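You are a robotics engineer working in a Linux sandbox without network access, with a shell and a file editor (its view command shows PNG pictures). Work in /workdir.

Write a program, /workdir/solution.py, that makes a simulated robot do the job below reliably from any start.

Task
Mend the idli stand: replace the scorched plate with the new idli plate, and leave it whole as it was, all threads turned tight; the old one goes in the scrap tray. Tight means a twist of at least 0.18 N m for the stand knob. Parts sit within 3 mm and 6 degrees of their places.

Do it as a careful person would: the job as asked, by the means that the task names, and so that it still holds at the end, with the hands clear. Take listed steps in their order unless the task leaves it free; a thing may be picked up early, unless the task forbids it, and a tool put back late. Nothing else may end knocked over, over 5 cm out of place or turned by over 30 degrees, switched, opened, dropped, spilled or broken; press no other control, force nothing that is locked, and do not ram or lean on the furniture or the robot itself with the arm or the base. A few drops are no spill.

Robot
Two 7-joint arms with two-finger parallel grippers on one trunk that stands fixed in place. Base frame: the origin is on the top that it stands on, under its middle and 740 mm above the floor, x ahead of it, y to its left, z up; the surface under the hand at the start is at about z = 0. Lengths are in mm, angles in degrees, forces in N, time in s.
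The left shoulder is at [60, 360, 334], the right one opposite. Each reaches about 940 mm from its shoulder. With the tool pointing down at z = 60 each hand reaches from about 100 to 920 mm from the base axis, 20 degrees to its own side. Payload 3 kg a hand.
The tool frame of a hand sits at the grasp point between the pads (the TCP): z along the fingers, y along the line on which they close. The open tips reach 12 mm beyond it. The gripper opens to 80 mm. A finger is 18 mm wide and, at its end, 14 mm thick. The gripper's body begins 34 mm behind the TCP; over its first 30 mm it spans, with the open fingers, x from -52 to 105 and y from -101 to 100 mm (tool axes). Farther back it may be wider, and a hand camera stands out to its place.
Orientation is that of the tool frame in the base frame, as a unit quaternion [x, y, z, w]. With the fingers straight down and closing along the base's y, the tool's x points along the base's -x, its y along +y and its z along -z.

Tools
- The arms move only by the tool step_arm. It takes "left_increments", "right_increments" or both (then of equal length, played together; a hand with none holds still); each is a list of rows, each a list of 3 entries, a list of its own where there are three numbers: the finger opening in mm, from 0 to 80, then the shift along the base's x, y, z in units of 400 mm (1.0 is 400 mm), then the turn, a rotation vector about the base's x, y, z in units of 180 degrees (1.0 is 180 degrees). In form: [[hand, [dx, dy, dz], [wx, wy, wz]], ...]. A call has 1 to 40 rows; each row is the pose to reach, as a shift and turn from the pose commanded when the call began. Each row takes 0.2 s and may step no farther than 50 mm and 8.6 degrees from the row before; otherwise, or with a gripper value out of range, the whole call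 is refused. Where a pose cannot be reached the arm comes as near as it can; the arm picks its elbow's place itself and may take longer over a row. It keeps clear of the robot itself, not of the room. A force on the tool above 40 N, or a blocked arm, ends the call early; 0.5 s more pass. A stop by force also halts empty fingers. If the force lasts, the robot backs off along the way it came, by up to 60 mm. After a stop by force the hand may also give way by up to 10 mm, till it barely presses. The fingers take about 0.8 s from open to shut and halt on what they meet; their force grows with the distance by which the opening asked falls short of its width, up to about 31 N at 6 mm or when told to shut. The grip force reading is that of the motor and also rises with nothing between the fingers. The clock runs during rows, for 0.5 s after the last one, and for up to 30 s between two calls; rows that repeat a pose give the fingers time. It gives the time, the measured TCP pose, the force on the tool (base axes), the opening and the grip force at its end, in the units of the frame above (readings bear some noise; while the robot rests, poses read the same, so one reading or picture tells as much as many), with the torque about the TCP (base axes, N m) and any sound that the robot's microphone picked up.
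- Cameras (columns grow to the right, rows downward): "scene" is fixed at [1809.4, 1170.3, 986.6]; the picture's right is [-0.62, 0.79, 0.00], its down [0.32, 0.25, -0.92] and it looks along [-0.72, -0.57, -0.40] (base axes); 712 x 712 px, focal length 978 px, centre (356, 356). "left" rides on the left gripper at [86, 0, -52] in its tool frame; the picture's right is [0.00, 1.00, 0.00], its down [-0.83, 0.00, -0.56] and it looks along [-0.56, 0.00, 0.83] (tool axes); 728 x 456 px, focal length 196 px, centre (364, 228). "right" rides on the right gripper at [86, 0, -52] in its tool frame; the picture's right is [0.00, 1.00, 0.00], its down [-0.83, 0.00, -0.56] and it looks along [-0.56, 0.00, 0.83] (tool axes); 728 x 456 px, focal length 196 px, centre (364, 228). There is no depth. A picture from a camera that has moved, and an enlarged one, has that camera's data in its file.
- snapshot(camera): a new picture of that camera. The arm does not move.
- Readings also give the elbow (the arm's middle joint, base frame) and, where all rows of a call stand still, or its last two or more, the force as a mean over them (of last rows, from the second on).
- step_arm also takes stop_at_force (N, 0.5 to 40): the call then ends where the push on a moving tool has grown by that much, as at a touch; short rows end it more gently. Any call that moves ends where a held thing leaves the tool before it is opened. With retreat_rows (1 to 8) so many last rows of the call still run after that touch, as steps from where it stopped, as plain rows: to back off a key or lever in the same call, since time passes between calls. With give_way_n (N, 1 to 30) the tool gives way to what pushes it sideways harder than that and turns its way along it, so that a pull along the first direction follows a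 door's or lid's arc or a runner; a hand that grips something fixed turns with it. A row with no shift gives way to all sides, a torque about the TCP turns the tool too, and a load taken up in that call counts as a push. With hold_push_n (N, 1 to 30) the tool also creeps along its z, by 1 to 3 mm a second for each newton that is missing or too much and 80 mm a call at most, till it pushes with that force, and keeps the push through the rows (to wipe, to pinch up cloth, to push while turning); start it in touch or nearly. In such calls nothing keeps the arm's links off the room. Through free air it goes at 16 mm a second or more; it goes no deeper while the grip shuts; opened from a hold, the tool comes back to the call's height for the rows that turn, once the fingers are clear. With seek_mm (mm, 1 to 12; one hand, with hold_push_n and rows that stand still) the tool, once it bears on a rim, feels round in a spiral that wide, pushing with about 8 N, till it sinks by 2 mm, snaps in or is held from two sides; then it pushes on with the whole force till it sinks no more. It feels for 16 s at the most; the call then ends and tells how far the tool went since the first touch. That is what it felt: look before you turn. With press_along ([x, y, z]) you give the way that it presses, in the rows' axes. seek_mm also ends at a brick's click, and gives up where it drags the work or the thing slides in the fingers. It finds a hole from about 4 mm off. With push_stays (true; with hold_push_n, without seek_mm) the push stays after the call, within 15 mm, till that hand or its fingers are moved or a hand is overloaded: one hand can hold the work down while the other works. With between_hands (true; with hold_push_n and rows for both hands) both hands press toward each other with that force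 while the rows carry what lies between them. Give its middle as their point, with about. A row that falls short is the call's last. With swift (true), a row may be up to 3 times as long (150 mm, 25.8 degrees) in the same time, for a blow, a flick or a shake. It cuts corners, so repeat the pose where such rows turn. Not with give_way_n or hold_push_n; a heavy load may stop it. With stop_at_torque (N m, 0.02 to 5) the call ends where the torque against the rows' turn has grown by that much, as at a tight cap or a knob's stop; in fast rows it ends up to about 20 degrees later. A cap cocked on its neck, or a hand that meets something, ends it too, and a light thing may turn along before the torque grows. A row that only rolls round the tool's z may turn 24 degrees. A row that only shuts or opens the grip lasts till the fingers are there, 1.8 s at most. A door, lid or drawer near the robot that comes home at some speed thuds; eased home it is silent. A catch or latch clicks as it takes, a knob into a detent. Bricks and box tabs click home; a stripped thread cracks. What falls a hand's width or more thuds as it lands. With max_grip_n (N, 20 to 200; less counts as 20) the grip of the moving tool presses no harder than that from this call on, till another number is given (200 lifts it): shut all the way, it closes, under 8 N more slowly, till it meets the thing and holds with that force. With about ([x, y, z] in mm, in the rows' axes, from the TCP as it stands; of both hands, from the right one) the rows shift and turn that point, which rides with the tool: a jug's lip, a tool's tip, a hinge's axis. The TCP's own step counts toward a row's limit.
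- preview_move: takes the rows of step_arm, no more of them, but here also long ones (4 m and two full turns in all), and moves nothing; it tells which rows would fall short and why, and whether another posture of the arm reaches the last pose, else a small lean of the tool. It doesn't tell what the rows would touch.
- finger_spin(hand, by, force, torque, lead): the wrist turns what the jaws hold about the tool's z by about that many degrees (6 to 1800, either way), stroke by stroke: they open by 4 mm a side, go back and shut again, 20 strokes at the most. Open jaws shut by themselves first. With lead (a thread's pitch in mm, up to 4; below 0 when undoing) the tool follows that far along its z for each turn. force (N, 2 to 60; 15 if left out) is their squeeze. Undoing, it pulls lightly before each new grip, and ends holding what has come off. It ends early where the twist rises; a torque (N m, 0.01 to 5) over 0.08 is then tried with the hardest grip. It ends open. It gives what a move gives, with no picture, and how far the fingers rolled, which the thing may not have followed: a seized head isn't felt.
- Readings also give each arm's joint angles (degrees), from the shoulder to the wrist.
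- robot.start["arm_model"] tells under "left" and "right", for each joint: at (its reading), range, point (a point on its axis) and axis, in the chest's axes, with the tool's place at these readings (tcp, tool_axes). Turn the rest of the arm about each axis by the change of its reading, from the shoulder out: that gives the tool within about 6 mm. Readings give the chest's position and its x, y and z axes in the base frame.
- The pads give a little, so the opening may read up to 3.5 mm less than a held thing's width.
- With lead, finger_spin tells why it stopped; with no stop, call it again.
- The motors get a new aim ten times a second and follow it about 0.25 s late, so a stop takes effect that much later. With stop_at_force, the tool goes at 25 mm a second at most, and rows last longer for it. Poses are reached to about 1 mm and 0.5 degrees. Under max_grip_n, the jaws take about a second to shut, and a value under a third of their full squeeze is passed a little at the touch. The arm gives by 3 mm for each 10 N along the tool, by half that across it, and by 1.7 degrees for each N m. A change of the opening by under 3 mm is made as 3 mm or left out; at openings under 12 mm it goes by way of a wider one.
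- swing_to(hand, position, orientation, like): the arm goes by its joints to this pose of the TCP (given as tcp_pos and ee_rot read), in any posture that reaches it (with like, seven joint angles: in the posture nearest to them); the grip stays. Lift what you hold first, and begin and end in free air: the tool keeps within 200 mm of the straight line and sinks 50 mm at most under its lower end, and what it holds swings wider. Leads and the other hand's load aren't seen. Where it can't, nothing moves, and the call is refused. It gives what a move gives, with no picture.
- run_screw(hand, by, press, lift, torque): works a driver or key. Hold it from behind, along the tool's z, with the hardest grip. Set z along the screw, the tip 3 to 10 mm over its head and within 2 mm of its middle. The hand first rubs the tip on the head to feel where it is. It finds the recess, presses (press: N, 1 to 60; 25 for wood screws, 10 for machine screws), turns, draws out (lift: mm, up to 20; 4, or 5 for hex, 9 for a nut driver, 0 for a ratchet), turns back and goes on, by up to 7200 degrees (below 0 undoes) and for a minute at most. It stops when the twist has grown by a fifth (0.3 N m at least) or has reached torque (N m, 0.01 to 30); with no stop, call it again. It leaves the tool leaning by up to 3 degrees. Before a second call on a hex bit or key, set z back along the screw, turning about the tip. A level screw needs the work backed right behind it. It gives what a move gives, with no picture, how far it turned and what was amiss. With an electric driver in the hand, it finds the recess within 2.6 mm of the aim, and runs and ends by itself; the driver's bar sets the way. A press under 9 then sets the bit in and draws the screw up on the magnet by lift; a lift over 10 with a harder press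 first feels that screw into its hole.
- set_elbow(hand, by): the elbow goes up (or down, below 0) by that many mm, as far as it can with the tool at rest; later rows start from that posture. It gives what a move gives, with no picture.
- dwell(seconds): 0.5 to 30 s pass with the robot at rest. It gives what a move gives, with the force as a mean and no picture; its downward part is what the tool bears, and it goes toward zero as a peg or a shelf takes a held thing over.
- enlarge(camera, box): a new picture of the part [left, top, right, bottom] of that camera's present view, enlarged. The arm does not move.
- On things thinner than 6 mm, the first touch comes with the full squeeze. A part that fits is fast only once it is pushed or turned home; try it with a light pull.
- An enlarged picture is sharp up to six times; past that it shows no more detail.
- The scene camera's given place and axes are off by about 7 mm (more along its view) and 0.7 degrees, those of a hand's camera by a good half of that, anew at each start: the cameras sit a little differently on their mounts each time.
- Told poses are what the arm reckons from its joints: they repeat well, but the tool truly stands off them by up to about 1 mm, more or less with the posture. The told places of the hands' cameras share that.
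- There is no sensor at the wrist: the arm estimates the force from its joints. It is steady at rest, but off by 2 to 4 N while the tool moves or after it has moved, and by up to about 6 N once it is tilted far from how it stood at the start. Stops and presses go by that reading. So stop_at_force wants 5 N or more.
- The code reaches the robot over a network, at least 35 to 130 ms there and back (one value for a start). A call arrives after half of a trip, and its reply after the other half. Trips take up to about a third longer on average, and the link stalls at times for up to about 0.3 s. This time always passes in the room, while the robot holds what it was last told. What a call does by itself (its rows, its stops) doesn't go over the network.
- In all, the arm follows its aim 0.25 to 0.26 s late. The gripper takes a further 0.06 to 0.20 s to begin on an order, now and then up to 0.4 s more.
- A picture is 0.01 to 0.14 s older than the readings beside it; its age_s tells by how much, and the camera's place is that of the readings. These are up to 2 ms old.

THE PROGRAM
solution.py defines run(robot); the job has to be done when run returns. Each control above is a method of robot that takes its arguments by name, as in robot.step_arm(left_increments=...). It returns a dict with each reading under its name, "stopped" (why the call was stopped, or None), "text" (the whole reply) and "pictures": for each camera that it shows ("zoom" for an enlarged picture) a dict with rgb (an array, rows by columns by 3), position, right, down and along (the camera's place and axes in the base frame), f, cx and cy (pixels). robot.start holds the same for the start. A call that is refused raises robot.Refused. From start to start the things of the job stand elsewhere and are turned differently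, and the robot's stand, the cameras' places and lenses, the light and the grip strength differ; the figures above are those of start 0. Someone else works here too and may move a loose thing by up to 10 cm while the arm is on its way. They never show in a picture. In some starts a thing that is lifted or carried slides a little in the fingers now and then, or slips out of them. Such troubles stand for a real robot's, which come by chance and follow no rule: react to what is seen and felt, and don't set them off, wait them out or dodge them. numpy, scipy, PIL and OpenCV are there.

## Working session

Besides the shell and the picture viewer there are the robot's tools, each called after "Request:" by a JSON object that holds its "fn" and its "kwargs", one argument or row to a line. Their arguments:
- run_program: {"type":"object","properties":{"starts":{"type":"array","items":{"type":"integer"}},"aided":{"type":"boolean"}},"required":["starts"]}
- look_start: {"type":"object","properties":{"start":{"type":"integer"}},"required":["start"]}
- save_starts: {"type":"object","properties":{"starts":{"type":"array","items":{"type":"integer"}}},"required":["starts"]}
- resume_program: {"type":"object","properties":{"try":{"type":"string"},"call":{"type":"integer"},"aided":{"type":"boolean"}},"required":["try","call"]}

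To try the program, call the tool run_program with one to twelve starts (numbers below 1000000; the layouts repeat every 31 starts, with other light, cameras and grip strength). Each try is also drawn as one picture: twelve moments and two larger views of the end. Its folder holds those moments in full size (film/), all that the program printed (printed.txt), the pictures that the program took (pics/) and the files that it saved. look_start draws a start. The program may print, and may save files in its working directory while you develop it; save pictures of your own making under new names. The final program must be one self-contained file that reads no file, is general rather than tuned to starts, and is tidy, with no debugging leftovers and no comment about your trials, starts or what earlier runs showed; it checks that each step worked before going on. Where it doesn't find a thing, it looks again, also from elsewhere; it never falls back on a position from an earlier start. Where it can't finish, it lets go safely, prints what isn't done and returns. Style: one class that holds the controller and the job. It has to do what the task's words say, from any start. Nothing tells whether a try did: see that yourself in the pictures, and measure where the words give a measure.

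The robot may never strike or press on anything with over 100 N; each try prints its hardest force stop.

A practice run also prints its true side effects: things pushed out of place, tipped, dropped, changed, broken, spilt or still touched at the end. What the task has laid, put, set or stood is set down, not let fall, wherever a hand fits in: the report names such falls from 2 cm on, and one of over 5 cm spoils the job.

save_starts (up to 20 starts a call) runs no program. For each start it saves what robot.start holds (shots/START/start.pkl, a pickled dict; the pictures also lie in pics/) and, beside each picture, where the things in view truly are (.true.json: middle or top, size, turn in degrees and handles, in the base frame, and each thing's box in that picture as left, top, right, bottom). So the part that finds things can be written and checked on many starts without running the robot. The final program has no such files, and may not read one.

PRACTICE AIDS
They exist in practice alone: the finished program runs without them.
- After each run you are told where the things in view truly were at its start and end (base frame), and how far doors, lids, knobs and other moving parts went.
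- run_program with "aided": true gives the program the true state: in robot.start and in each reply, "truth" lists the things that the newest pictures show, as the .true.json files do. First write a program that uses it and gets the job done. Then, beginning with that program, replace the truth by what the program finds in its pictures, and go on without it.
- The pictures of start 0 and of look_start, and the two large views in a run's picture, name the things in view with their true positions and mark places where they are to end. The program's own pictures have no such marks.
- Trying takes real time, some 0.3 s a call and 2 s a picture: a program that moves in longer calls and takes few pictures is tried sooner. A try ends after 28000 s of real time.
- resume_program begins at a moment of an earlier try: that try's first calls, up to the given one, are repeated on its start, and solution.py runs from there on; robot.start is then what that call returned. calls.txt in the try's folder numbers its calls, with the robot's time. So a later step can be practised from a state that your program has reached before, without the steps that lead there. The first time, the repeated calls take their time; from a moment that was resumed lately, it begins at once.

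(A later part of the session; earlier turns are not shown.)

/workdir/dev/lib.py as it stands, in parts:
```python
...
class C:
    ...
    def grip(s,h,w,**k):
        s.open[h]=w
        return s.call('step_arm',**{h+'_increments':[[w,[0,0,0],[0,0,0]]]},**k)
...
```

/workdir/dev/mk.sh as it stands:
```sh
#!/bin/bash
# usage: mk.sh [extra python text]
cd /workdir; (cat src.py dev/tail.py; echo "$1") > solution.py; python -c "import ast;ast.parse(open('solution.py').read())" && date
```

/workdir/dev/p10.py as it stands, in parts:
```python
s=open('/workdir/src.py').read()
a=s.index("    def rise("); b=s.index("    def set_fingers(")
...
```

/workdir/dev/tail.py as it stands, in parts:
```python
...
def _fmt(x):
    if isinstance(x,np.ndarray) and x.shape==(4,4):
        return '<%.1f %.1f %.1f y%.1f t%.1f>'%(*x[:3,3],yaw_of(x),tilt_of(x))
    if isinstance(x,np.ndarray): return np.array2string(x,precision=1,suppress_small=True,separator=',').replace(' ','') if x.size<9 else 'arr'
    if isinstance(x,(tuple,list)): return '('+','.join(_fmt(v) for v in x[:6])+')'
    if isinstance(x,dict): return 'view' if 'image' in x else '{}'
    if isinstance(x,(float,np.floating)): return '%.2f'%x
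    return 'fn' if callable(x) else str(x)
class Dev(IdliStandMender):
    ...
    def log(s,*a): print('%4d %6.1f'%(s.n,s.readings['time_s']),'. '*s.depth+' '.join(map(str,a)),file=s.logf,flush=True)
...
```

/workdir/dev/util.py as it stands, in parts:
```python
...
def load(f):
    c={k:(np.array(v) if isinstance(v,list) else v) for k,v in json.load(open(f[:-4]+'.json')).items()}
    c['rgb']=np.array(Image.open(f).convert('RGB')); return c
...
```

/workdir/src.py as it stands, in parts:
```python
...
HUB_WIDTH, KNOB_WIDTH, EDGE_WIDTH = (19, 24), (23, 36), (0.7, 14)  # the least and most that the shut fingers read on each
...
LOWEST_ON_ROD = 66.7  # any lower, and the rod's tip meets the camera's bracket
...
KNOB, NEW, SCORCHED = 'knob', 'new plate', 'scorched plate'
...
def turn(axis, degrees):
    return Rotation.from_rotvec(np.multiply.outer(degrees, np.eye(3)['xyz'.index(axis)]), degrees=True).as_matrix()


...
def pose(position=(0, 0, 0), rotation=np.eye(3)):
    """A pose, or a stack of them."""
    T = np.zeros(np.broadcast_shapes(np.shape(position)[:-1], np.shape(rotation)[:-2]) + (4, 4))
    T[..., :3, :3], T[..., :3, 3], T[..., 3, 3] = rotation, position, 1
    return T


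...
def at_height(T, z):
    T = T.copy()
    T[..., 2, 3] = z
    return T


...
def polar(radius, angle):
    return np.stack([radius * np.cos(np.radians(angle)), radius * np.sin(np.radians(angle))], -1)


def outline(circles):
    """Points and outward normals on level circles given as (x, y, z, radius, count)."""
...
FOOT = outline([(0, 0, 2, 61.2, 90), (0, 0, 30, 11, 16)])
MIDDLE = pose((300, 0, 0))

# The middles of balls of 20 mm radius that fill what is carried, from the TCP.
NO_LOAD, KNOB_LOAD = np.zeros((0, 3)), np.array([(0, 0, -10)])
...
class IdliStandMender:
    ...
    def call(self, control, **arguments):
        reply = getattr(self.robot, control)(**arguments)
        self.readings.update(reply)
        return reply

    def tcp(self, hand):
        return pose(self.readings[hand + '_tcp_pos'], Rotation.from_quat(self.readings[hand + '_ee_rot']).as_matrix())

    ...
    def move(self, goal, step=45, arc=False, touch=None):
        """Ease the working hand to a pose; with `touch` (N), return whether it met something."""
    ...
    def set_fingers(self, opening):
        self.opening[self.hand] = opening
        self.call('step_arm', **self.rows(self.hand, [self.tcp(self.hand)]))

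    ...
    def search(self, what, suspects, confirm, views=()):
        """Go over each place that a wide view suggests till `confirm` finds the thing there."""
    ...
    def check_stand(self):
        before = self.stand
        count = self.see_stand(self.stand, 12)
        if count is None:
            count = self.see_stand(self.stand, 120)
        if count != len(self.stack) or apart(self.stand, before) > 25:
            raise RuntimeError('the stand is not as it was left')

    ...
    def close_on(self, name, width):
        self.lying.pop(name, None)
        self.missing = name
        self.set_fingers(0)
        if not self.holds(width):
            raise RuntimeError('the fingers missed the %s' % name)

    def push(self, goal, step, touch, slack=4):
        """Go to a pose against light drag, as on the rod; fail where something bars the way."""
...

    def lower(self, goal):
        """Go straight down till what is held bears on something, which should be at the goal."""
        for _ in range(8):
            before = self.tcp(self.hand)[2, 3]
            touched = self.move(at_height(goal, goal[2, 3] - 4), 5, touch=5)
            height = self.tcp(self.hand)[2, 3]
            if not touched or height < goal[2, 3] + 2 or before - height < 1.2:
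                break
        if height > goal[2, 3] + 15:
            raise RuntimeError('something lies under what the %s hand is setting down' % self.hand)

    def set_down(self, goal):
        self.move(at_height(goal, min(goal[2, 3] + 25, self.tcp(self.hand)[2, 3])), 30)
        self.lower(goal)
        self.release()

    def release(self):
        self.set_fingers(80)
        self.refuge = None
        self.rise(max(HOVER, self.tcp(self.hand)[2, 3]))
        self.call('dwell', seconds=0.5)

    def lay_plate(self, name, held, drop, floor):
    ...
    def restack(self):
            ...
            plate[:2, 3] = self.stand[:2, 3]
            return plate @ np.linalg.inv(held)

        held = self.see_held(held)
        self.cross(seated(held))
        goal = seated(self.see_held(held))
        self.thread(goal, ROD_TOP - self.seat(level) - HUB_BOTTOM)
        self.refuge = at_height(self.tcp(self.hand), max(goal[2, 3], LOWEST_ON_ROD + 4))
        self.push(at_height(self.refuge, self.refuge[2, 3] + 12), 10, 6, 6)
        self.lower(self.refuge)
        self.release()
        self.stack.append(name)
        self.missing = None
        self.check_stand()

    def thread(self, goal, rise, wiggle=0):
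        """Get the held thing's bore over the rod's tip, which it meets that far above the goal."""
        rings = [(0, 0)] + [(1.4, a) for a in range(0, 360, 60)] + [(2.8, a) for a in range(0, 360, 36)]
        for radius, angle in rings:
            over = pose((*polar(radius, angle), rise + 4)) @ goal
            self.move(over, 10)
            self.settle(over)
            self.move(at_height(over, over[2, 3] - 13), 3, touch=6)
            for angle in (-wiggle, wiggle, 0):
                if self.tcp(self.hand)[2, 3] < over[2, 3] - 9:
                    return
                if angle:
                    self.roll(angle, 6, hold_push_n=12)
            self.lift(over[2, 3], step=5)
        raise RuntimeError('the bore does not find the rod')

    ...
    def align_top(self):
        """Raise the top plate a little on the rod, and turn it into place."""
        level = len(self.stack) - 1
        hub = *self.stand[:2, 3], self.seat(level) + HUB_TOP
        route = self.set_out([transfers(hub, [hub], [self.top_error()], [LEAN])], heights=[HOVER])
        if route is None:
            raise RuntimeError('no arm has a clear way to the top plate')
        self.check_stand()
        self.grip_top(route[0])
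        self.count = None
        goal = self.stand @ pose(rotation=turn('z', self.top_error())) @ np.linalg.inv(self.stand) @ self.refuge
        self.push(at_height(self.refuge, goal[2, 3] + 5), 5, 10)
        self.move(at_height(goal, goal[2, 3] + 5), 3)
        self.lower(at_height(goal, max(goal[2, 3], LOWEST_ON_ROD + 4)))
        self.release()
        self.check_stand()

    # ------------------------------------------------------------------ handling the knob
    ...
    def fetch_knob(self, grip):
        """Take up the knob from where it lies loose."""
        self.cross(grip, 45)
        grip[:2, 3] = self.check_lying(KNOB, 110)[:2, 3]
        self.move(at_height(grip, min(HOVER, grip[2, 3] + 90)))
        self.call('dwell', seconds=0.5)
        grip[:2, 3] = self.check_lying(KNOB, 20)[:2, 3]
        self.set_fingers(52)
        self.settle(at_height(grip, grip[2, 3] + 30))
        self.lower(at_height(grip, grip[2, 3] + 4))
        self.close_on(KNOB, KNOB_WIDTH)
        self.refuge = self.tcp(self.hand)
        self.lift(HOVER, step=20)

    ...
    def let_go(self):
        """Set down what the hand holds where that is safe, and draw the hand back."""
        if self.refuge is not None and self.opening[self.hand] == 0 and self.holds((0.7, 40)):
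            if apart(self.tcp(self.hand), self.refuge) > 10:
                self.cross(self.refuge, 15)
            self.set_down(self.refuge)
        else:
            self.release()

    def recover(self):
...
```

```bash
cd /workdir; ls runs | tail -15; cut -c1-260 runs/038_start97/log.txt | tail -80; cat dev/lg.sh dev/sh.sh dev/off.py
```

```text
035_start18
036_start65
037_start105
037_start107
037_start109
037_start113
037_start116
037_start86
037_start87
037_start89
037_start90
037_start91
037_start96
037_start97
038_start97
 340  473.6 > unstack
 346  483.6 . set_out l -> (<133.1 -195.2 90.0 y30.0 t138.0>,<395.0 255.0 39.0 y30.0 t138.0>) [ 26  -3 -21 140  22  80  24]
 350  490.7 . see_stand l -> 2 <133.4 -196.0 48.2 y10.2 t0.2> False q0.51
 360  503.5 . grip_top l -> None <134.6 -195.3 86.3 y29.5 t138.0> 20.5 40.1
 363  511.7 . see_held l -> <-24.2 -1.1 28.5 y11.8 t137.6> q0.51 <134.3 -196.3 182.4 y13.5 t0.6>
 366  521.6 . see_held l -> <-24.3 -1.1 28.4 y11.7 t137.4> q0.54 <395.4 254.5 182.6 y14.0 t0.1>
 368  524.2 . STOP step_arm left [395.7, 257.1, 38.2] F [-0.5, 0.4, -1.9] M [0.03, 0.12, -0.35] w 20.2 stopped in row 9 (left hand): the force on the tool changed by as much as was asked; the commanded pose now li {}
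 373  531.5 . see_lying l plate 2 25 -> <395.3 255.0 1.1 y14.2 t0.2> q0.51
 374  531.5 TRUTH stand foot [133, -196, 82] y-80 t0 | idli plate [252, -2, 21] y-107 t0 | idli plate [394, 256, 21] y-16 t0 | idli plate [219, 186, 21] y-110 t0 | idli plate [429, 47, 21] y-15 t0 | stand knob [324, -201, 13] y-10 t0 | ched plate [133, -195, 3
 374  531.5 > unstack
 383  550.0 . set_out r -> (<133.4 -196.0 60.0 y75.0 t138.0>,<315.8 -432.4 43.0 y45.0 t138.0>) [ -4 -21   7 159 -26  76 -29]
 387  554.5 . see_stand r -> 1 <133.4 -195.2 17.9 y-50.7 t0.0> True q0.90
 397  567.3 . grip_top r -> None <134.5 -193.7 66.1 y75.0 t138.2> 21.2 39.8
 400  576.4 . see_held r -> <-31.3 -0.7 36.7 y134.1 t137.6> q0.64 <134.4 -194.9 172.1 y-50.6 t0.6>
 403  582.5 . see_held r -> <-31.5 -0.2 36.5 y134.2 t137.5> q0.63 <312.3 -435.5 171.1 y-80.6 t0.2>
 405  584.9 . STOP step_arm right [313.5, -434.7, 52.2] F [-1.4, 0.5, 0.3] M [-0.06, -0.36, 0.3] w 21.2 stopped in row 10 (right hand): the force on the tool changed by as much as was asked; the commanded pose now  {}
 410  592.1 . see_lying r scorched plate 25 -> <312.4 -436.3 4.3 y-80.6 t0.1> q0.95
 411  592.1 TRUTH stand foot [134, -195, 82] y-80 t0 | idli plate [252, -2, 21] y-107 t0 | idli plate [394, 256, 21] y-16 t0 | idli plate [219, 186, 21] y-110 t0 | idli plate [429, 47, 21] y-15 t0 | stand knob [324, -201, 13] y-10 t0 | ched plate [312, -436, 2
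 411  592.1 > restack
 417  600.3 . set_out r -> (<252.9 -2.9 44.0 y45.0 t138.0>,<133.4 -195.2 63.0 y72.1 t138.0>) [ 58 -28  12 164   2  86  -7]
 418  600.3 . see_stand r -> 0 <134.6 -195.2 0.0 y-0.0 t0.0> False q0.81
 421  603.7 . see_lying r new plate 110 -> <253.1 -2.4 0.8 y42.8 t0.3> q0.84
 424  606.7 . see_lying r new plate 20 -> <252.9 -2.1 0.3 y42.9 t0.1> q0.90
 432  615.9 . close_on r new plate (19,24) -> None <254.5 -0.4 39.9 y44.7 t137.8> 21.6 39.7
 436  621.0 . see_held r -> <-24.9 -0.7 31.5 y1.4 t137.9> q0.63 <253.3 -3.1 180.0 y42.9 t0.1>
 439  625.3 . see_held r -> <-24.6 -0.7 31.2 y1.4 t137.8> q0.66 <134.6 -194.7 179.9 y70.2 t0.3>
 447  634.5 . thread r <134.8 -192.5 57.6 y72.1 t137.8> 134 -> None <135.0 -192.4 182.7 y72.0 t137.6> 21.6 40.2
 454  645.9 . see_stand r -> 1 <134.7 -195.2 18.0 y-50.5 t0.1> False q0.95
 455  645.9 TRUTH stand foot [134, -195, 82] y-80 t0 | idli plate [134, -195, 39] y-81 t0 | idli plate [394, 256, 21] y-16 t0 | idli plate [219, 186, 21] y-110 t0 | idli plate [429, 47, 21] y-15 t0 | stand knob [324, -201, 13] y-10 t0 | ched plate [312, -436, 
 455  645.9 > restack
 461  652.6 . set_out r -> (<395.3 255.2 43.1 y-45.0 t138.0>,<134.7 -195.2 93.0 y71.2 t138.0>) [ 63 -28   6 164   0  86  -4]
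 462  652.6 . see_stand r -> 1 <134.6 -194.9 18.1 y-50.5 t0.1> False q0.96
 465  659.1 . see_lying r plate 2 110 -> <395.3 255.6 0.6 y14.2 t0.0> q0.88
 468  662.0 . see_lying r plate 2 20 -> <395.0 255.6 0.2 y14.2 t0.1> q0.88
 476  671.5 . close_on r plate 2 (19,24) -> None <396.7 253.8 39.3 y-44.8 t138.2> 21.6 39.9
 480  676.7 . see_held r -> <-24.0 0.2 30.3 y-51.1 t138.0> q0.71 <394.8 254.6 181.1 y14.3 t0.2>
 483  684.2 . see_held r -> <-23.7 -0.5 31.0 y-51.1 t138.1> q0.72 <135.0 -195.6 181.0 y130.1 t0.3>
 491  693.4 . thread r <135.1 -191.8 86.9 y71.3 t138.1> 104 -> None <135.3 -192.1 182.0 y71.5 t137.9> 21.2 40.1
 493  697.8 . STOP step_arm right [135.3, -192.5, 87.1] F [0.3, -0.9, 2.5] M [0.25, -0.1, 0.18] w 21.2 stopped in row 5 (right hand): the force on the tool changed by as much as was asked; the commanded pose now l {}
 498  703.7 . see_stand r -> 2 <134.7 -195.6 48.1 y10.7 t0.1> False q0.95
 499  703.7 TRUTH stand foot [134, -195, 82] y-80 t0 | idli plate [134, -195, 39] y-81 t0 | idli plate [134, -195, 69] y101 t0 | idli plate [219, 186, 21] y-110 t0 | idli plate [429, 47, 21] y-15 t0 | stand knob [324, -201, 13] y-10 t0 | ched plate [312, -436,
 499  703.7 > restack
 505  710.3 . set_out r -> (<219.9 185.5 42.7 y30.0 t138.0>,<134.7 -195.6 123.0 y60.5 t138.0>) [ 58 -27   5 164   4  86   0]
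 506  710.3 . see_stand r -> 2 <134.6 -195.6 48.3 y10.7 t0.1> False q0.93
 509  715.0 . see_lying r plate 3 110 -> <219.8 185.9 0.4 y-80.0 t0.3> q0.82
 512  717.9 . see_lying r plate 3 20 -> <220.0 185.9 0.4 y-80.1 t0.1> q0.88
 517  724.6 . close_on r plate 3 (19,24) -> None <221.8 187.0 38.2 y30.1 t137.8> 20.5 40.3
 521  729.6 . see_held r -> <-23.3 -0.3 30.1 y111.2 t137.8> q0.68 <219.9 185.1 182.6 y-75.9 t0.3>
 524  735.9 . see_held r -> <-23.2 -0.4 30.0 y111.2 t137.7> q0.67 <134.6 -195.1 181.5 y-49.5 t0.2>
 529  742.6 . thread r <136.0 -192.9 115.8 y56.3 t137.7> 74 -> None <136.5 -193.6 180.6 y56.4 t137.8> 20.2 40.2
 530  742.6 . STOP step_arm right [136.3, -192.8, 170.9] F [-2.6, 1.3, -0.7] M [0.06, -0.46, 0.38] w 20.2 stopped in row 4 (right hand): the force on the tool changed by as much as was asked; the commanded pose now l {}
 531  744.2 . STOP step_arm right [136.3, -192.5, 168.8] F [-1.2, 0.6, -1.2] M [-0.04, -0.33, 0.23] w 20.2 stopped in row 3 (right hand): the force on the tool changed by as much as was asked; the commanded pose now l {}
 531  745.4 . ! restack RuntimeError('something is in the way of the right hand') at ['restack', 'push'] <136.3 -192.5 168.8 y56.2 t137.9> 20.2
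 531  745.4 > recover
 532  745.4 . STOP step_arm right [137.1, -192.3, 161.8] F [-1.8, 1.7, 3.1] M [0.09, -0.33, -0.02] w 20.2 stopped in row 2 (right hand): the force on the tool passed its limit at 50 N (the readings are from after the {}
 532  745.4 . EXTRA {'stops so far': '1, the hardest at 50 N'}
 532  746.4 . ! recover RuntimeError('the right hand stopped in row 2 (right hand): the force on the tool passed its limit at 50 N (the readings are from after the stop); the commanded pose is now the measured one') at ['recover', 'let_go', 'set_down', 'move']
 532  746.4 > recover
 533  746.4 . STOP step_arm right [137.0, -192.1, 161.7] F [-1.1, -0.2, 4.1] M [0.03, -0.07, -0.01] w 20.2 stopped in row 2 (right hand): the force on the tool passed its limit at 50 N (the readings are from after the {}
 533  746.4 . EXTRA {'stops so far': '2, the hardest at 50 N'}
 533  747.5 . ! recover RuntimeError('the right hand stopped in row 2 (right hand): the force on the tool passed its limit at 50 N (the readings are from after the stop); the commanded pose is now the measured one') at ['recover', 'let_go', 'set_down', 'move']
 533  747.5 > recover
 534  747.5 . STOP step_arm right [136.9, -191.8, 161.7] F [-0.9, 0.5, 4.8] M [0.09, -0.17, -0.15] w 20.2 stopped in row 2 (right hand): the force on the tool passed its limit at 49 N (the readings are from after the {}
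 534  747.5 . EXTRA {'stops so far': '3, the hardest at 50 N'}
 534  748.4 . ! recover RuntimeError('the right hand stopped in row 2 (right hand): the force on the tool passed its limit at 49 N (the readings are from after the stop); the commanded pose is now the measured one') at ['recover', 'let_go', 'set_down', 'move']
 534  748.4 > recover
 535  748.4 . STOP step_arm right [137.0, -191.8, 161.6] F [-1.0, -0.4, 6.3] M [0.03, -0.19, 0.05] w 20.2 stopped in row 2 (right hand): the force on the tool passed its limit at 49 N (the readings are from after the {}
 535  748.4 . EXTRA {'stops so far': '4, the hardest at 50 N'}
 535  749.4 . ! recover RuntimeError('the right hand stopped in row 2 (right hand): the force on the tool passed its limit at 49 N (the readings are from after the stop); the commanded pose is now the measured one') at ['recover', 'let_go', 'set_down', 'move']
 536  749.4 EXTRA {'stops so far': '4, the hardest at 50 N'}
 537  750.4 STOP step_arm right [137.4, -192.0, 139.5] F [0.7, 2.2, -1.3] M [0.06, -0.23, 0.13] w 20.2 stopped in row 3 (right hand): the force on the tool changed by as much as was asked; the commanded pose now l {}
 537  750.4 EXTRA {'stops so far': '4, the hardest at 50 N'}
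 538  751.6 STOP step_arm right [137.2, -192.1, 139.4] F [1.2, 3.4, -0.1] M [0.06, -0.2, 0.18] w 20.2 stopped in row 3 (right hand): the force on the tool changed by as much as was asked; the commanded pose now l {}
 538  751.6 EXTRA {'stops so far': '4, the hardest at 50 N'}
 539  752.8 EXTRA {'stops so far': '4, the hardest at 50 N'}
 541  754.1 EXTRA {'stops so far': '4, the hardest at 50 N'}
 542  755.6 EXTRA {'stops so far': '4, the hardest at 50 N'}
 544  756.7 EXTRA {'stops so far': '4, the hardest at 50 N'}
 545  758.9 EXTRA {'stops so far': '4, the hardest at 50 N'}
 546  763.0 EXTRA {'stops so far': '4, the hardest at 50 N'}
#!/bin/bash
# lg.sh run pattern before after
grep -v -E ' twist ' runs/$1/log.txt | sed -e 's/stopped in row/row/; s/the force on the tool changed by as much as was asked.*/touch/; s/out of reach, approached as far as the arm can/OOR/; s/RuntimeError//; s/idli plate/p/g; s/stand //g' | cut -c1-${5:-230} | grep -m1 -B${3:-8} -A${4:-3} -E "$2"
#!/bin/bash
# sh.sh run from to
grep -v ' twist ' /workdir/runs/$1/log.txt | sed -e 's/TRUTH.*stand knob/TRUTH knob/; s/| ched.*//; s/stopped in row/row/; s/the force on the tool changed by as much as was asked.*/touch/; s/RuntimeError//' | cut -c1-${4:-200} | grep -v -E '^ +(File|~|try|d\.|self\.|raise)' | awk -v a=${2:-0} -v b=${3:-99999} '$1+0>=a && $1+0<=b'
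import sys,pickle,importlib; sys.path.insert(0,'/workdir'); sys.path.insert(0,'/workdir/dev')
from util import *
import src
from src import *
class FakeRobot:
    class Refused(Exception): pass
    def __init__(s,start): s.start=start
def mender(run=None,state=None,S=3):
    st=pickle.load(open(run+'/start.pkl' if run else '/workdir/shots/%d/start.pkl'%S,'rb'))
    m=IdliStandMender(FakeRobot(st))
    if state: m.__dict__.update({k:v for k,v in pickle.load(open(run+'/state_%03d.pkl'%state,'rb')).items()})
    return m
def F(x):
    if x is None: return 'None'
    return '<%.1f %.1f %.1f y%.1f t%.1f>'%(*x[:3,3],yaw_of(x),tilt_of(x))
def rgb(view): return np.uint8(np.clip(np.exp(view['image'])-20+.5,0,255))
def draw(m,view,T,model=PLATE,im=None,col=(0,255,0)):
    im=rgb(view).copy() if im is None else im
    for p in m.project(view,apply(T,model[0])): cv2.circle(im,(int(round(p[0]*8)),int(round(p[1]*8))),8,col,-1,cv2.LINE_AA,3)
    return im
import glob,re,os
def pics(run):
    calls=[int(l.split()[0]) for l in open(run+'/calls.txt') if l.split()[-1] in('enlarge','snapshot')]
    files=sorted((f for f in glob.glob(run+'/pics/*.png') if not os.path.basename(f).startswith('000')),key=lambda f:int(os.path.basename(f).split('_')[0]))
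    calls=calls[len(calls)-len(files):]
    return dict(zip(calls,files))
def at(run,n,hand):
    """mender in the last state before call n, and the view of call n (or the last before)"""
    st=max(int(f.split('_')[-1][:-4]) for f in glob.glob(run+'/state_*') if int(f.split('_')[-1][:-4])<n)
    m=mender(run,st); P=pics(run); k=max(c for c in P if c<=n); m.hand=hand
    return m,m.as_view(hand,load(P[k]))
```

```bash
cd /workdir; cp runs/037_start97/start.pkl runs/038_start97/ 2>/dev/null; grep -n -E '^ *(52[6-9]|53[01]) ' runs/038_start97/calls.txt; python - <<'E'
import pickle,numpy as np
s=pickle.load(open('/workdir/runs/037_start97/start.pkl','rb'))
print(np.array(s['arm_model']['right']['range']))
E
cat > dev/h7.py <<'E'
RESUME='/workdir/runs/038_start97/state_499.pkl'
def HOOK(d):
    d.hand='right'; d.opening['right']=0
    def rep(tag):
        r=d.call('dwell',seconds=0.5)
        print(tag,_fmt(d.tcp('right')),r['right_wrist_force'],r['right_moment'],r['right_gripper_width'],np.round(r['right_joint angles']).astype(int))
    rep('start')
    T=d.tcp('right')
    for z in np.arange(178,150,-3):
        try: t=d.move(at_height(T,z),3,touch=20)
        except RuntimeError as e: t=str(e)[:60]
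        rep('%d %s'%(z,t))
    d.robot.enlarge(camera='right',box=[250,100,480,330])
    d.robot.snapshot(camera='right')
    print([(t['name'],t['centre'],t['yaw'],t.get('tilt')) for t in d.robot.snapshot(camera='scene')['truth']])
E
dev/mk.sh "$(cat dev/h7.py)"
```

```text
526:526 738.8 s dwell
527:527 739.5 s step_arm
528:528 740.6 s dwell
529:529 742.6 s step_arm
530:530 744.2 s step_arm
531:531 745.4 s step_arm
[[-164.  164.]
 [ -99.   99.]
 [-164.  164.]
 [   6.  174.]
 [-164.  164.]
 [ -33.  179.]
 [-209.  119.]]
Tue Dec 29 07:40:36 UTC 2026
```

Request:
{"fn": "resume_program", "kwargs": {
  "try": "038_start97",
  "call": 529,
  "aided": true
}}

```text
start 97: the program ran to its end; ended at 765 s after 24 calls; force stops 0; side effects: is plate2 is still touched; picture: runs/039_start97/film.png
truly, at the start (base frame, mm): idli stand foot middle [132.0, -186.0, 82.0], turned -95.0 degrees; idli plate middle [252.0, -2.0, 21.0], turned -107.0 degrees; idli plate middle [132.0, -186.0, 69.0], turned -36.0 degrees; idli plate middle [132.0, -185.0, 99.0], turned -95.0 degrees; idli plate middle [133.0, -186.0, 129.0], turned -35.0 degrees; stand knob middle [132.0, -186.0, 163.0], turned -95.0 degrees; scorched plate middle [132.0, -186.0, 39.0], turned -95.0 degrees; scrap top [311.0, -436.0, 4.0], turned -119.0 degrees; scrap tray middle [311.0, -436.0, 14.0], turned -119.0 degrees; idli stand leaflet middle [648.0, -247.0, 133.0], turned -83.0 degrees
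truly, at the end (base frame, mm): idli stand foot middle [135.0, -196.0, 82.0], turned -80.0 degrees; idli plate middle [135.0, -196.0, 39.0], turned -80.0 degrees; idli plate middle [135.0, -196.0, 69.0], turned 101.0 degrees; idli plate middle [135.0, -196.0, 135.0], turned -79.0 degrees; idli plate middle [429.0, 47.0, 21.0], turned -15.0 degrees; stand knob middle [324.0, -201.0, 13.0], turned -10.0 degrees; scorched plate middle [312.0, -436.0, 25.0], turned -111.0 degrees; scrap top [311.0, -437.0, 4.0], turned -119.0 degrees; scrap tray middle [311.0, -437.0, 14.0], turned -119.0 degrees
start <136.4 -193.7 180.7 y56.5 t137.8> [-1.8, -1.0, -0.3] [0.13, -0.33, 0.2] 20.2 [ 58 -20   4 165   5  78   2]
178 False <136.3 -193.7 178.2 y56.5 t137.8> [-1.0, 0.0, -1.4] [-0.04, -0.19, 0.15] 20.2 [ 58 -20   4 165   5  77   2]
175 False <136.3 -193.5 174.8 y56.5 t137.8> [0.1, 0.5, -0.9] [0.09, -0.12, 0.05] 20.2 [ 58 -20   4 165   5  76   2]
172 False <136.6 -193.2 171.9 y56.5 t137.9> [0.1, 0.9, -0.4] [0.08, -0.26, 0.11] 20.2 [ 58 -19   5 166   5  76   2]
169 False <136.1 -193.0 169.9 y56.4 t137.8> [0.2, 2.5, 0.3] [0.03, -0.21, 0.15] 20.2 [ 58 -18   5 166   5  75   2]
166 False <137.0 -193.6 166.2 y56.3 t137.6> [-2.1, 3.2, 0.8] [0.15, -0.26, 0.13] 20.2 [ 57 -18   4 166   5  74   2]
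163 False <136.8 -193.6 163.2 y56.4 t137.6> [0.7, 3.4, 1.6] [0.08, -0.31, 0.23] 20.2 [ 57 -17   5 166   5  74   2]
160 False <136.2 -193.4 160.4 y56.9 t138.1> [-0.7, 3.8, 2.4] [0.15, -0.4, 0.23] 20.2 [ 58 -17   5 166   5  73   2]
157 False <136.3 -193.4 156.6 y56.5 t137.8> [1.2, 3.1, 1.7] [-0.06, -0.32, 0.21] 20.2 [ 57 -16   5 166   5  72   2]
154 False <137.2 -193.5 154.1 y56.5 t138.0> [0.0, 3.5, 3.3] [0.11, -0.36, 0.13] 20.2 [ 57 -16   5 166   5  72   2]
151 False <136.6 -193.4 151.6 y56.6 t137.5> [2.7, 3.9, 3.7] [0.19, -0.32, 0.11] 20.2 [ 57 -15   5 166   5  71   2]
FAILED
```

```bash
cd /workdir; cat > dev/h7.py <<'E'
RESUME='/workdir/runs/038_start97/state_499.pkl'
def HOOK(d):
    d.hand='right'; d.opening['right']=0
    def rep(tag):
        r=d.call('dwell',seconds=0.5)
        print(tag,_fmt(d.tcp('right')),r['right_wrist_force'],r['right_moment'],r['right_gripper_width'],np.round(r['right_joint angles']).astype(int))
    T=d.tcp('right')
    def go(z,step,touch,dx=0,dy=0):
        try: t=d.move(pose((dx,dy,0))@at_height(T,z),step,touch=touch)
        except RuntimeError as e: t=str(e)[:60]
        rep('%d step %d touch %d d(%s,%s) %s'%(z,step,touch,dx,dy,t))
    for step,touch,dx,dy in ((10,6,0,0),(10,12,0,0),(10,20,0,0),(5,6,0,0),(10,6,0.5,1),(10,6,-0.5,-1),(10,6,1,0),(10,6,-1,0)):
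        go(181,5,30,dx,dy)
        go(128,step,touch,dx,dy)
    go(181,5,30)
    go(128,5,30)
    d.set_fingers(80)
    go(181,5,30)
    go(128,10,6)
E
dev/mk.sh "$(cat dev/h7.py)"
```

```text
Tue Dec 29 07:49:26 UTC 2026
```

Request:
{"fn": "resume_program", "kwargs": {
  "try": "038_start97",
  "call": 529,
  "aided": true
}}

```text
start 97: the program ran to its end; ended at 797 s after 41 calls; force stops 0; side effects: is plate2 is still touched; picture: runs/040_start97/film.png
truly, at the start (base frame, mm): idli stand foot middle [132.0, -186.0, 82.0], turned -95.0 degrees; idli plate middle [252.0, -2.0, 21.0], turned -107.0 degrees; idli plate middle [132.0, -186.0, 69.0], turned -36.0 degrees; idli plate middle [132.0, -185.0, 99.0], turned -95.0 degrees; idli plate middle [133.0, -186.0, 129.0], turned -35.0 degrees; stand knob middle [132.0, -186.0, 163.0], turned -95.0 degrees; scorched plate middle [132.0, -186.0, 39.0], turned -95.0 degrees; scrap top [311.0, -436.0, 4.0], turned -119.0 degrees; scrap tray middle [311.0, -436.0, 14.0], turned -119.0 degrees; idli stand leaflet middle [648.0, -247.0, 133.0], turned -83.0 degrees
truly, at the end (base frame, mm): idli stand foot middle [134.0, -197.0, 82.0], turned -79.0 degrees; idli plate middle [134.0, -196.0, 39.0], turned -79.0 degrees; idli plate middle [134.0, -196.0, 69.0], turned 101.0 degrees; idli plate middle [134.0, -196.0, 147.0], turned -78.0 degrees; idli plate middle [429.0, 47.0, 21.0], turned -15.0 degrees; stand knob middle [324.0, -201.0, 13.0], turned -10.0 degrees; scorched plate middle [312.0, -436.0, 25.0], turned -111.0 degrees; scrap top [311.0, -437.0, 4.0], turned -119.0 degrees; scrap tray middle [311.0, -437.0, 14.0], turned -119.0 degrees
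 False <136.2 -194.2 180.6 y56.5 t137.8> [-0.5, 1.2, -1.7] [-0.04, -0.23, 0.07] 20.2 [ 57 -21   5 165   5  77   2]
128 step 10 touch 12 d(0,0) True <136.8 -193.0 164.5 y56.0 t138.1> [-2.5, 3.0, 2.4] [-0.19, -0.26, -0.04] 20.2 [ 57 -18   5 166   5  74   1]
181 step 5 touch 30 d(0,0) False <136.1 -194.1 180.2 y56.8 t138.1> [2.6, 1.3, -4.4] [-0.05, -0.03, -0.22] 20.2 [ 57 -21   5 165   5  77   2]
128 step 10 touch 20 d(0,0) True <136.4 -192.9 164.7 y57.0 t137.9> [2.4, 3.2, 0.6] [0.41, -0.28, 0.04] 20.2 [ 57 -18   6 166   5  74   1]
181 step 5 touch 30 d(0,0) False <136.2 -195.1 180.8 y56.5 t137.8> [0.5, 2.2, -3.0] [-0.15, -0.11, 0.05] 20.2 [ 57 -21   5 165   5  78   2]
128 step 5 touch 6 d(0,0) True <136.2 -194.3 173.8 y56.5 t137.8> [0.3, 1.9, 0.1] [0.17, -0.2, 0.07] 20.2 [ 57 -19   6 166   5  76   2]
181 step 5 touch 30 d(0.5,1) False <136.8 -193.4 180.1 y56.5 t137.7> [0.1, -1.5, -0.2] [0.28, -0.14, -0.08] 20.2 [ 57 -20   6 165   5  77   2]
128 step 10 touch 6 d(0.5,1) True <136.8 -193.2 171.0 y56.5 t137.7> [-1.3, -0.6, -0.7] [0.09, -0.34, -0.02] 20.2 [ 56 -19   6 165   5  75   2]
181 step 5 touch 30 d(-0.5,-1) False <135.8 -194.6 180.8 y56.5 t137.8> [-0.1, 0.4, -1.4] [0.19, -0.27, 0.14] 20.2 [ 56 -21   6 165   5  78   2]
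128 step 10 touch 6 d(-0.5,-1) True <135.8 -194.0 173.1 y56.5 t137.8> [0.5, 2.7, -2.2] [-0.1, -0.04, 0.2] 20.2 [ 56 -19   6 166   5  76   2]
181 step 5 touch 30 d(1,0) False <137.0 -194.4 181.3 y56.5 t137.8> [-1.0, 0.6, -3.1] [0.03, -0.1, 0.14] 20.2 [ 56 -21   6 165   5  78   1]
128 step 10 touch 6 d(1,0) True <137.2 -194.2 172.5 y56.5 t137.8> [-0.4, 0.0, -1.6] [0.0, -0.33, 0.1] 20.2 [ 56 -19   6 165   5  76   1]
181 step 5 touch 30 d(-1,0) False <136.0 -193.5 181.6 y56.4 t137.7> [0.3, 0.4, -2.1] [-0.16, -0.17, 0.1] 20.2 [ 56 -21   6 165   5  78   2]
128 step 10 touch 6 d(-1,0) True <136.0 -193.3 172.2 y56.5 t137.9> [-0.8, 1.9, -2.1] [-0.25, -0.34, 0.13] 20.2 [ 56 -19   6 166   5  76   1]
181 step 5 touch 30 d(0,0) False <135.6 -194.1 180.8 y56.5 t137.9> [0.6, 0.2, -2.3] [-0.04, -0.08, -0.07] 20.2 [ 56 -21   6 165   5  78   1]
128 step 5 touch 30 d(0,0) True <136.7 -192.5 163.2 y56.4 t137.5> [-1.5, 0.0, -2.6] [0.03, -0.31, 0.09] 20.2 [ 56 -17   7 165   5  74   2]
181 step 5 touch 30 d(0,0) False <135.9 -193.7 180.6 y56.4 t138.0> [-0.7, -0.5, -1.4] [-0.06, -0.08, 0.04] 79.9 [ 56 -21   7 165   6  77   2]
128 step 10 touch 6 d(0,0) True <136.8 -193.9 152.4 y56.4 t137.9> [-0.2, -0.9, 2.4] [0.16, -0.23, -0.09] 79.9 [ 55 -15   7 166   6  71   1]
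```

```bash
cd /workdir; ls runs/040_start97 runs/040_start97/film; tail -3 runs/039_start97/log.txt | cut -c1-600
```

```text
runs/040_start97:
calls.txt
film
film.png
log.txt
printed.txt
solution.py

runs/040_start97/film:
00_741s.png
01_741s.png
02_741s.png
03_780s.png
04_780s.png
05_780s.png
06_780s.png
07_780s.png
08_780s.png
09_797s.png
10_797s.png
11_797s.png
KeyError: 'centre'

 523  764.6 time_s: 764.6 | left_tcp_pos: [100.1, 1020.1, 420.0] | left_ee_rot: [-0.679, 0.734, 0.002, 0.0] | left_wrist_force: [-0.2, -0.6, -1.0] | left_mean force: [-0.11, -0.63, -1.06] | left_moment: [0.09, -0.11, -0.13] | left_gripper_width: 79.9 | left_gripper_force: 0.1 | left_joint angles: [-72.0, 19.8, -18.1, 80.0, 5.9, 81.0, -4.4] | left_elbow: [92.0, 540.0, 605.1] | right_tcp_pos: [136.6, -193.4, 151.6] | right_ee_rot: [-0.442, 0.821, -0.172, -0.319] | right_wrist_force: [2.7, 3.9, 3.7] | right_mean force: [2.82, 3.98, 3.68] | right_moment: [0.19, -0.32, 0.11] | right_gripper_width: 
```

View /workdir/runs/040_start97/film.png

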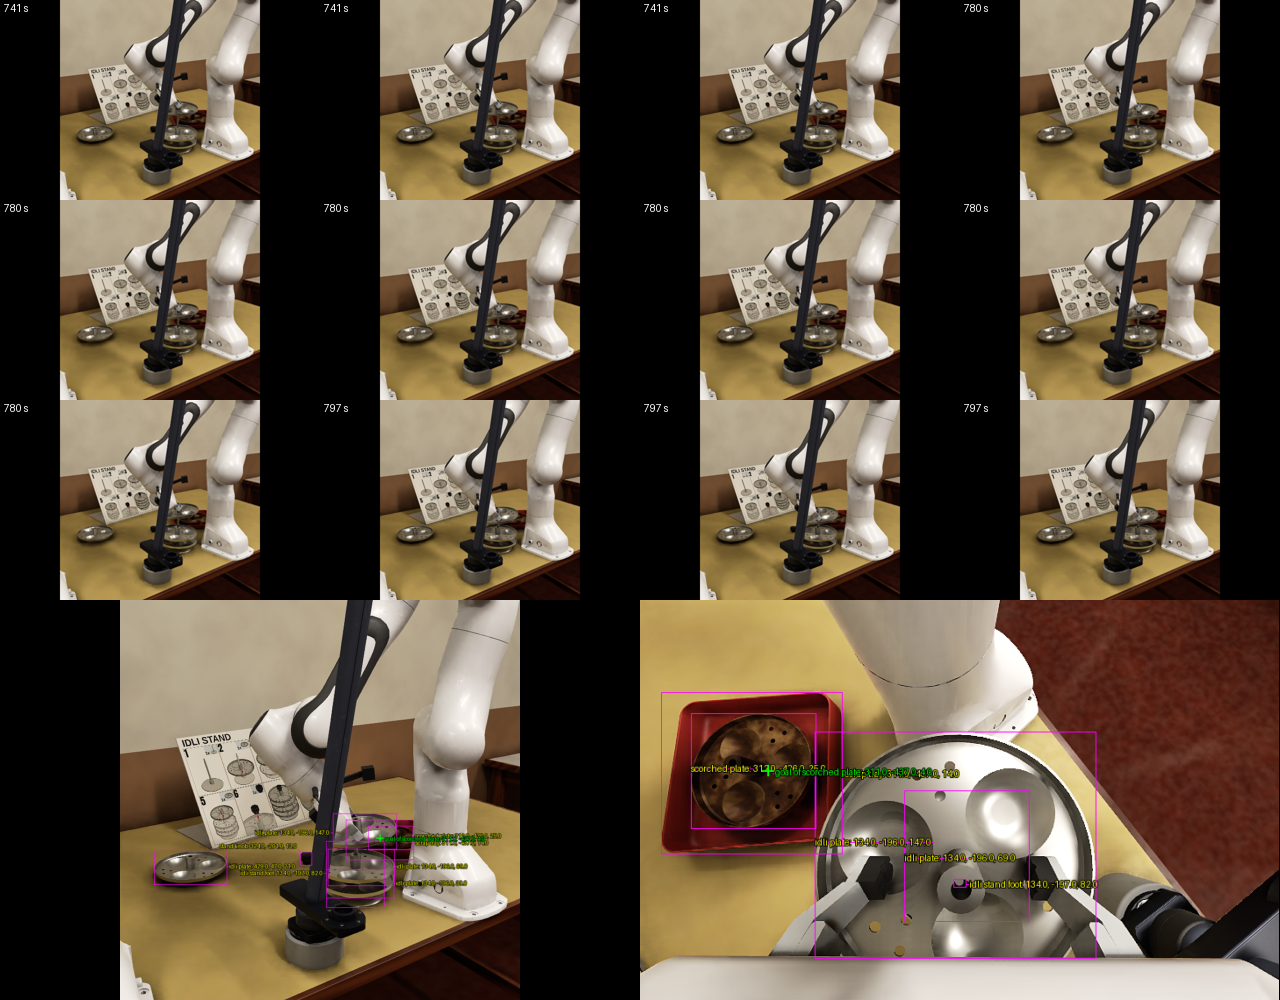

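```bash
cd /workdir; python - <<'E'
import glob,re
n=0
for f in sorted(glob.glob('runs/0[1-4]*/log.txt')):
    L=open(f).read().split('\n')
    for i,l in enumerate(L):
        m=re.search(r' thread \w <(\S+) (\S+) (\S+) y(\S+) t13\S+> (\d+) -> None <(\S+) (\S+) (\S+) .*> (\S+) \S+$',l)
        if m:
            n+=1
            goal=float(m[3]); rise=int(m[5]); seat=164-12-rise
            out=[]
            for k in L[i+1:i+8]:
                s=re.search(r'STOP step_arm \w+ \[(\S+), (\S+), (\S+)\] F (\[.*?\])',k)
                if s:
                    z=float(s[3])-goal+seat
                    if z-seat>8 and float(s[3])>80: out.append('%.1f %s'%(z,s[4]))
                else: break
            if out: print(f.split('/')[1],'seat',seat,'w',m[9],out)
print(n)
E
```

```text
038_start97 seat 78 w 20.2 ['133.1 [-2.6, 1.3, -0.7]', '131.0 [-1.2, 0.6, -1.2]']
87
```

```bash
cd /workdir; cat > dev/h7.py <<'E'
RESUME='/workdir/runs/038_start97/state_499.pkl'
def HOOK(d):
    d.hand='right'; d.opening['right']=0
    T=d.tcp('right')
    def go(z,step,touch,dx=0,dy=0,yaw=0,lean=0,show=True):
        S=pose((135,-196,0))
        G=pose((dx,dy,0))@S@pose(rotation=turn('z',yaw))@np.linalg.inv(S)@at_height(T,z)
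        try: t=d.move(G,step,touch=touch)
        except RuntimeError as e: t=str(e)[:60]
        r=d.call('dwell',seconds=0.5)
        if show: print('d(%s,%s) yaw %s %s'%(dx,dy,yaw,t),_fmt(d.tcp('right')),r['right_wrist_force'],r['right_moment'])
    for dx,dy,yaw in ((0,0,0),(0,0,5),(0,0,10),(0,0,-5),(0,0,-10),(0,0,0),(1,2,0),(-1,-2,0),(2,-1,0),(-2,1,0)):
        go(181,5,30,dx,dy,yaw,show=False)
        go(128,10,12,dx,dy,yaw)
    for t in d.robot.snapshot(camera='right')['truth']: print(t['name'],t.get('centre'),t.get('yaw'),t.get('tilt'))
E
dev/mk.sh "$(cat dev/h7.py)"
```

```text
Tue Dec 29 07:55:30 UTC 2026
```

Request:
{"fn": "resume_program", "kwargs": {
  "try": "038_start97",
  "call": 529,
  "aided": true
}}

```text
start 97: the program ran to its end; ended at 798 s after 41 calls; force stops 0; side effects: is plate2 is still touched; picture: runs/041_start97/film.png
truly, at the start (base frame, mm): idli stand foot middle [132.0, -186.0, 82.0], turned -95.0 degrees; idli plate middle [252.0, -2.0, 21.0], turned -107.0 degrees; idli plate middle [132.0, -186.0, 69.0], turned -36.0 degrees; idli plate middle [132.0, -185.0, 99.0], turned -95.0 degrees; idli plate middle [133.0, -186.0, 129.0], turned -35.0 degrees; stand knob middle [132.0, -186.0, 163.0], turned -95.0 degrees; scorched plate middle [132.0, -186.0, 39.0], turned -95.0 degrees; scrap top [311.0, -436.0, 4.0], turned -119.0 degrees; scrap tray middle [311.0, -436.0, 14.0], turned -119.0 degrees; idli stand leaflet middle [648.0, -247.0, 133.0], turned -83.0 degrees
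truly, at the end (base frame, mm): idli stand foot middle [133.0, -194.0, 82.0], turned -75.0 degrees; idli plate middle [133.0, -195.0, 39.0], turned -68.0 degrees; idli plate middle [133.0, -194.0, 69.0], turned 111.0 degrees; idli plate middle [132.0, -194.0, 111.0], turned -78.0 degrees; idli plate middle [429.0, 47.0, 21.0], turned -15.0 degrees; stand knob middle [324.0, -201.0, 13.0], turned -10.0 degrees; scorched plate middle [312.0, -436.0, 25.0], turned -111.0 degrees; scrap top [311.0, -437.0, 4.0], turned -119.0 degrees; scrap tray middle [311.0, -437.0, 14.0], turned -119.0 degrees
d(0,0) yaw 0 True <136.7 -192.1 164.4 y56.2 t137.6> [-1.7, 4.8, 2.0] [-0.11, -0.04, -0.12]
d(0,0) yaw 5 True <136.4 -193.2 165.3 y61.5 t138.1> [-1.2, 4.6, 1.6] [0.25, -0.43, 0.09]
d(0,0) yaw 10 True <135.8 -193.8 173.4 y66.6 t137.9> [0.4, 2.8, 0.0] [0.19, -0.33, 0.13]
d(0,0) yaw -5 True <136.5 -194.4 173.1 y51.5 t137.7> [0.4, 0.9, -2.4] [0.03, -0.12, -0.02]
d(0,0) yaw -10 True <137.4 -193.6 162.6 y46.3 t137.8> [0.0, 2.8, -1.3] [-0.03, -0.34, 0.1]
d(0,0) yaw 0 True <136.3 -192.4 164.2 y56.3 t137.5> [-2.8, 4.4, 2.4] [-0.07, -0.1, 0.04]
d(1,2) yaw 0 True <137.2 -192.7 164.3 y56.6 t138.0> [-3.6, 0.9, 1.5] [-0.07, -0.12, -0.06]
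d(-1,-2) yaw 0 True <136.5 -194.0 165.3 y56.4 t138.1> [3.6, 6.6, 1.0] [0.1, -0.1, -0.02]
d(2,-1) yaw 0 True <138.6 -195.2 165.2 y56.5 t137.9> [1.5, 3.2, -0.6] [0.26, -0.15, 0.02]
d(-2,1) yaw 0 False <133.4 -192.9 128.0 y56.9 t137.8> [-0.5, 0.4, 1.2] [0.3, -0.45, 0.26]
idli stand foot [133.0, -194.0, 82.0] -75.0 0
idli plate [133.0, -195.0, 39.0] -68.0 0
idli plate [133.0, -194.0, 69.0] 111.0 0
idli plate [132.0, -194.0, 111.0] -78.0 4
idli plate [429.0, 47.0, 21.0] -15.0 0
stand knob [324.0, -201.0, 13.0] -10.0 0
scorched plate [312.0, -436.0, 25.0] -111.0 0
scrap None -119.0 None
scrap tray [311.0, -437.0, 14.0] -119.0 0
```

```bash
cd /workdir; cat $(ls -d runs/* | tail -1)/printed.txt
```

```text
d(0,0) yaw 0 True <136.7 -192.1 164.4 y56.2 t137.6> [-1.7, 4.8, 2.0] [-0.11, -0.04, -0.12]
d(0,0) yaw 5 True <136.4 -193.2 165.3 y61.5 t138.1> [-1.2, 4.6, 1.6] [0.25, -0.43, 0.09]
d(0,0) yaw 10 True <135.8 -193.8 173.4 y66.6 t137.9> [0.4, 2.8, 0.0] [0.19, -0.33, 0.13]
d(0,0) yaw -5 True <136.5 -194.4 173.1 y51.5 t137.7> [0.4, 0.9, -2.4] [0.03, -0.12, -0.02]
d(0,0) yaw -10 True <137.4 -193.6 162.6 y46.3 t137.8> [0.0, 2.8, -1.3] [-0.03, -0.34, 0.1]
d(0,0) yaw 0 True <136.3 -192.4 164.2 y56.3 t137.5> [-2.8, 4.4, 2.4] [-0.07, -0.1, 0.04]
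d(1,2) yaw 0 True <137.2 -192.7 164.3 y56.6 t138.0> [-3.6, 0.9, 1.5] [-0.07, -0.12, -0.06]
d(-1,-2) yaw 0 True <136.5 -194.0 165.3 y56.4 t138.1> [3.6, 6.6, 1.0] [0.1, -0.1, -0.02]
d(2,-1) yaw 0 True <138.6 -195.2 165.2 y56.5 t137.9> [1.5, 3.2, -0.6] [0.26, -0.15, 0.02]
d(-2,1) yaw 0 False <133.4 -192.9 128.0 y56.9 t137.8> [-0.5, 0.4, 1.2] [0.3, -0.45, 0.26]
idli stand foot [133.0, -194.0, 82.0] -75.0 0
idli plate [133.0, -195.0, 39.0] -68.0 0
idli plate [133.0, -194.0, 69.0] 111.0 0
idli plate [132.0, -194.0, 111.0] -78.0 4
idli plate [429.0, 47.0, 21.0] -15.0 0
stand knob [324.0, -201.0, 13.0] -10.0 0
scorched plate [312.0, -436.0, 25.0] -111.0 0
scrap None -119.0 None
scrap tray [311.0, -437.0, 14.0] -119.0 0
```

```bash
cd /workdir; cp src.py dev/src_v6.py; cat > dev/p40.py <<'E'
s=open('/workdir/src.py').read()
def rep(a,b):
    global s
    assert s.count(a)==1,(s.count(a),a)
    s=s.replace(a,b)
rep('''MIDDLE = pose((300, 0, 0))
''','''MIDDLE = pose((300, 0, 0))
SIDESTEPS = pose(np.vstack([(0, 0, 0), outline([(0, 0, 0, 1.4, 6), (0, 0, 0, 2.8, 10)])[0]]))  # to feel for a bore's middle
''')
rep('''    def lower(self, goal):
        """Go straight down till what is held bears on something, which should be at the goal."""
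        for _ in range(8):
            before = self.tcp(self.hand)[2, 3]
            touched = self.move(at_height(goal, goal[2, 3] - 4), 5, touch=5)
            height = self.tcp(self.hand)[2, 3]
            if not touched or height < goal[2, 3] + 2 or before - height < 1.2:
                break
        if height > goal[2, 3] + 15:
            raise RuntimeError('something lies under what the %s hand is setting down' % self.hand)

    def set_down(self, goal):
        self.move(at_height(goal, min(goal[2, 3] + 25, self.tcp(self.hand)[2, 3])), 30)
        self.lower(goal)
        self.release()
''','''    def lower(self, goal):
        """Go down till the hand or its load bears on something; return whether that is at the goal.

        Where it catches on the way, as a bore may on the rod, it is eased up and goes on a little to one side.
        """
        height = self.tcp(self.hand)[2, 3] - 3
        for aim in SIDESTEPS @ goal:
            self.move(at_height(aim, height + 3), 5)
            for _ in range(8):
                touched = self.move(at_height(aim, goal[2, 3] - 4), 5, touch=5)
                before, height = height, self.tcp(self.hand)[2, 3]
                if not touched or height < goal[2, 3] + 2 or before - height < 1.2:
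                    break
            if height < goal[2, 3] + 12:
                return True
        return False

    def set_down(self, goal):
        if not self.lower(goal):
            raise RuntimeError('something is under what the %s hand is setting down' % self.hand)
        self.release()
''')
rep('''        self.push(at_height(self.refuge, self.refuge[2, 3] + 12), 10, 6, 6)
        self.lower(self.refuge)
        self.release()
        self.stack.append(name)
''','''        self.set_down(self.refuge)
        self.stack.append(name)
''')
rep('''        rings = [(0, 0)] + [(1.4, a) for a in range(0, 360, 60)] + [(2.8, a) for a in range(0, 360, 36)]
        for radius, angle in rings:
            over = pose((*polar(radius, angle), rise + 4)) @ goal
''','''        for over in SIDESTEPS @ at_height(goal, goal[2, 3] + rise + 4):
''')
rep('''        self.lower(at_height(goal, max(goal[2, 3], LOWEST_ON_ROD + 4)))
        self.release()
        self.check_stand()
''','''        self.set_down(at_height(goal, max(goal[2, 3], LOWEST_ON_ROD + 4)))
        self.check_stand()
''')
rep('''        self.lower(at_height(grip, grip[2, 3] + 4))
        self.close_on(KNOB, KNOB_WIDTH)
''','''        if not self.lower(at_height(grip, grip[2, 3] + 4)):
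            raise RuntimeError('the fingers do not get round the knob')
        self.close_on(KNOB, KNOB_WIDTH)
''')
rep('''            self.set_down(self.refuge)
        else:
            self.release()
''','''            self.lower(self.refuge)
        self.release()
''')
open('/workdir/src.py','w').write(s)
E
python dev/p40.py; grep -n "def align_top" -A18 src.py
```

```text
1214:    def align_top(self):
1215-        """Raise the top plate a little on the rod, and turn it into place."""
1216-        level = len(self.stack) - 1
1217-        hub = *self.stand[:2, 3], self.seat(level) + HUB_TOP
1218-        route = self.set_out([transfers(hub, [hub], [self.top_error()], [LEAN])], heights=[HOVER])
1219-        if route is None:
1220-            raise RuntimeError('no arm has a clear way to the top plate')
1221-        self.check_stand()
1222-        self.grip_top(route[0])
1223-        self.count = None
1224-        goal = self.stand @ pose(rotation=turn('z', self.top_error())) @ np.linalg.inv(self.stand) @ self.refuge
1225-        self.push(at_height(self.refuge, goal[2, 3] + 5), 5, 10)
1226-        self.move(at_height(goal, goal[2, 3] + 5), 3)
1227-        self.set_down(at_height(goal, max(goal[2, 3], LOWEST_ON_ROD + 4)))
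1228-        self.check_stand()
1229-
1230-    # ------------------------------------------------------------------ handling the knob
1231-
1232-    def knob_grip(self, like):
```

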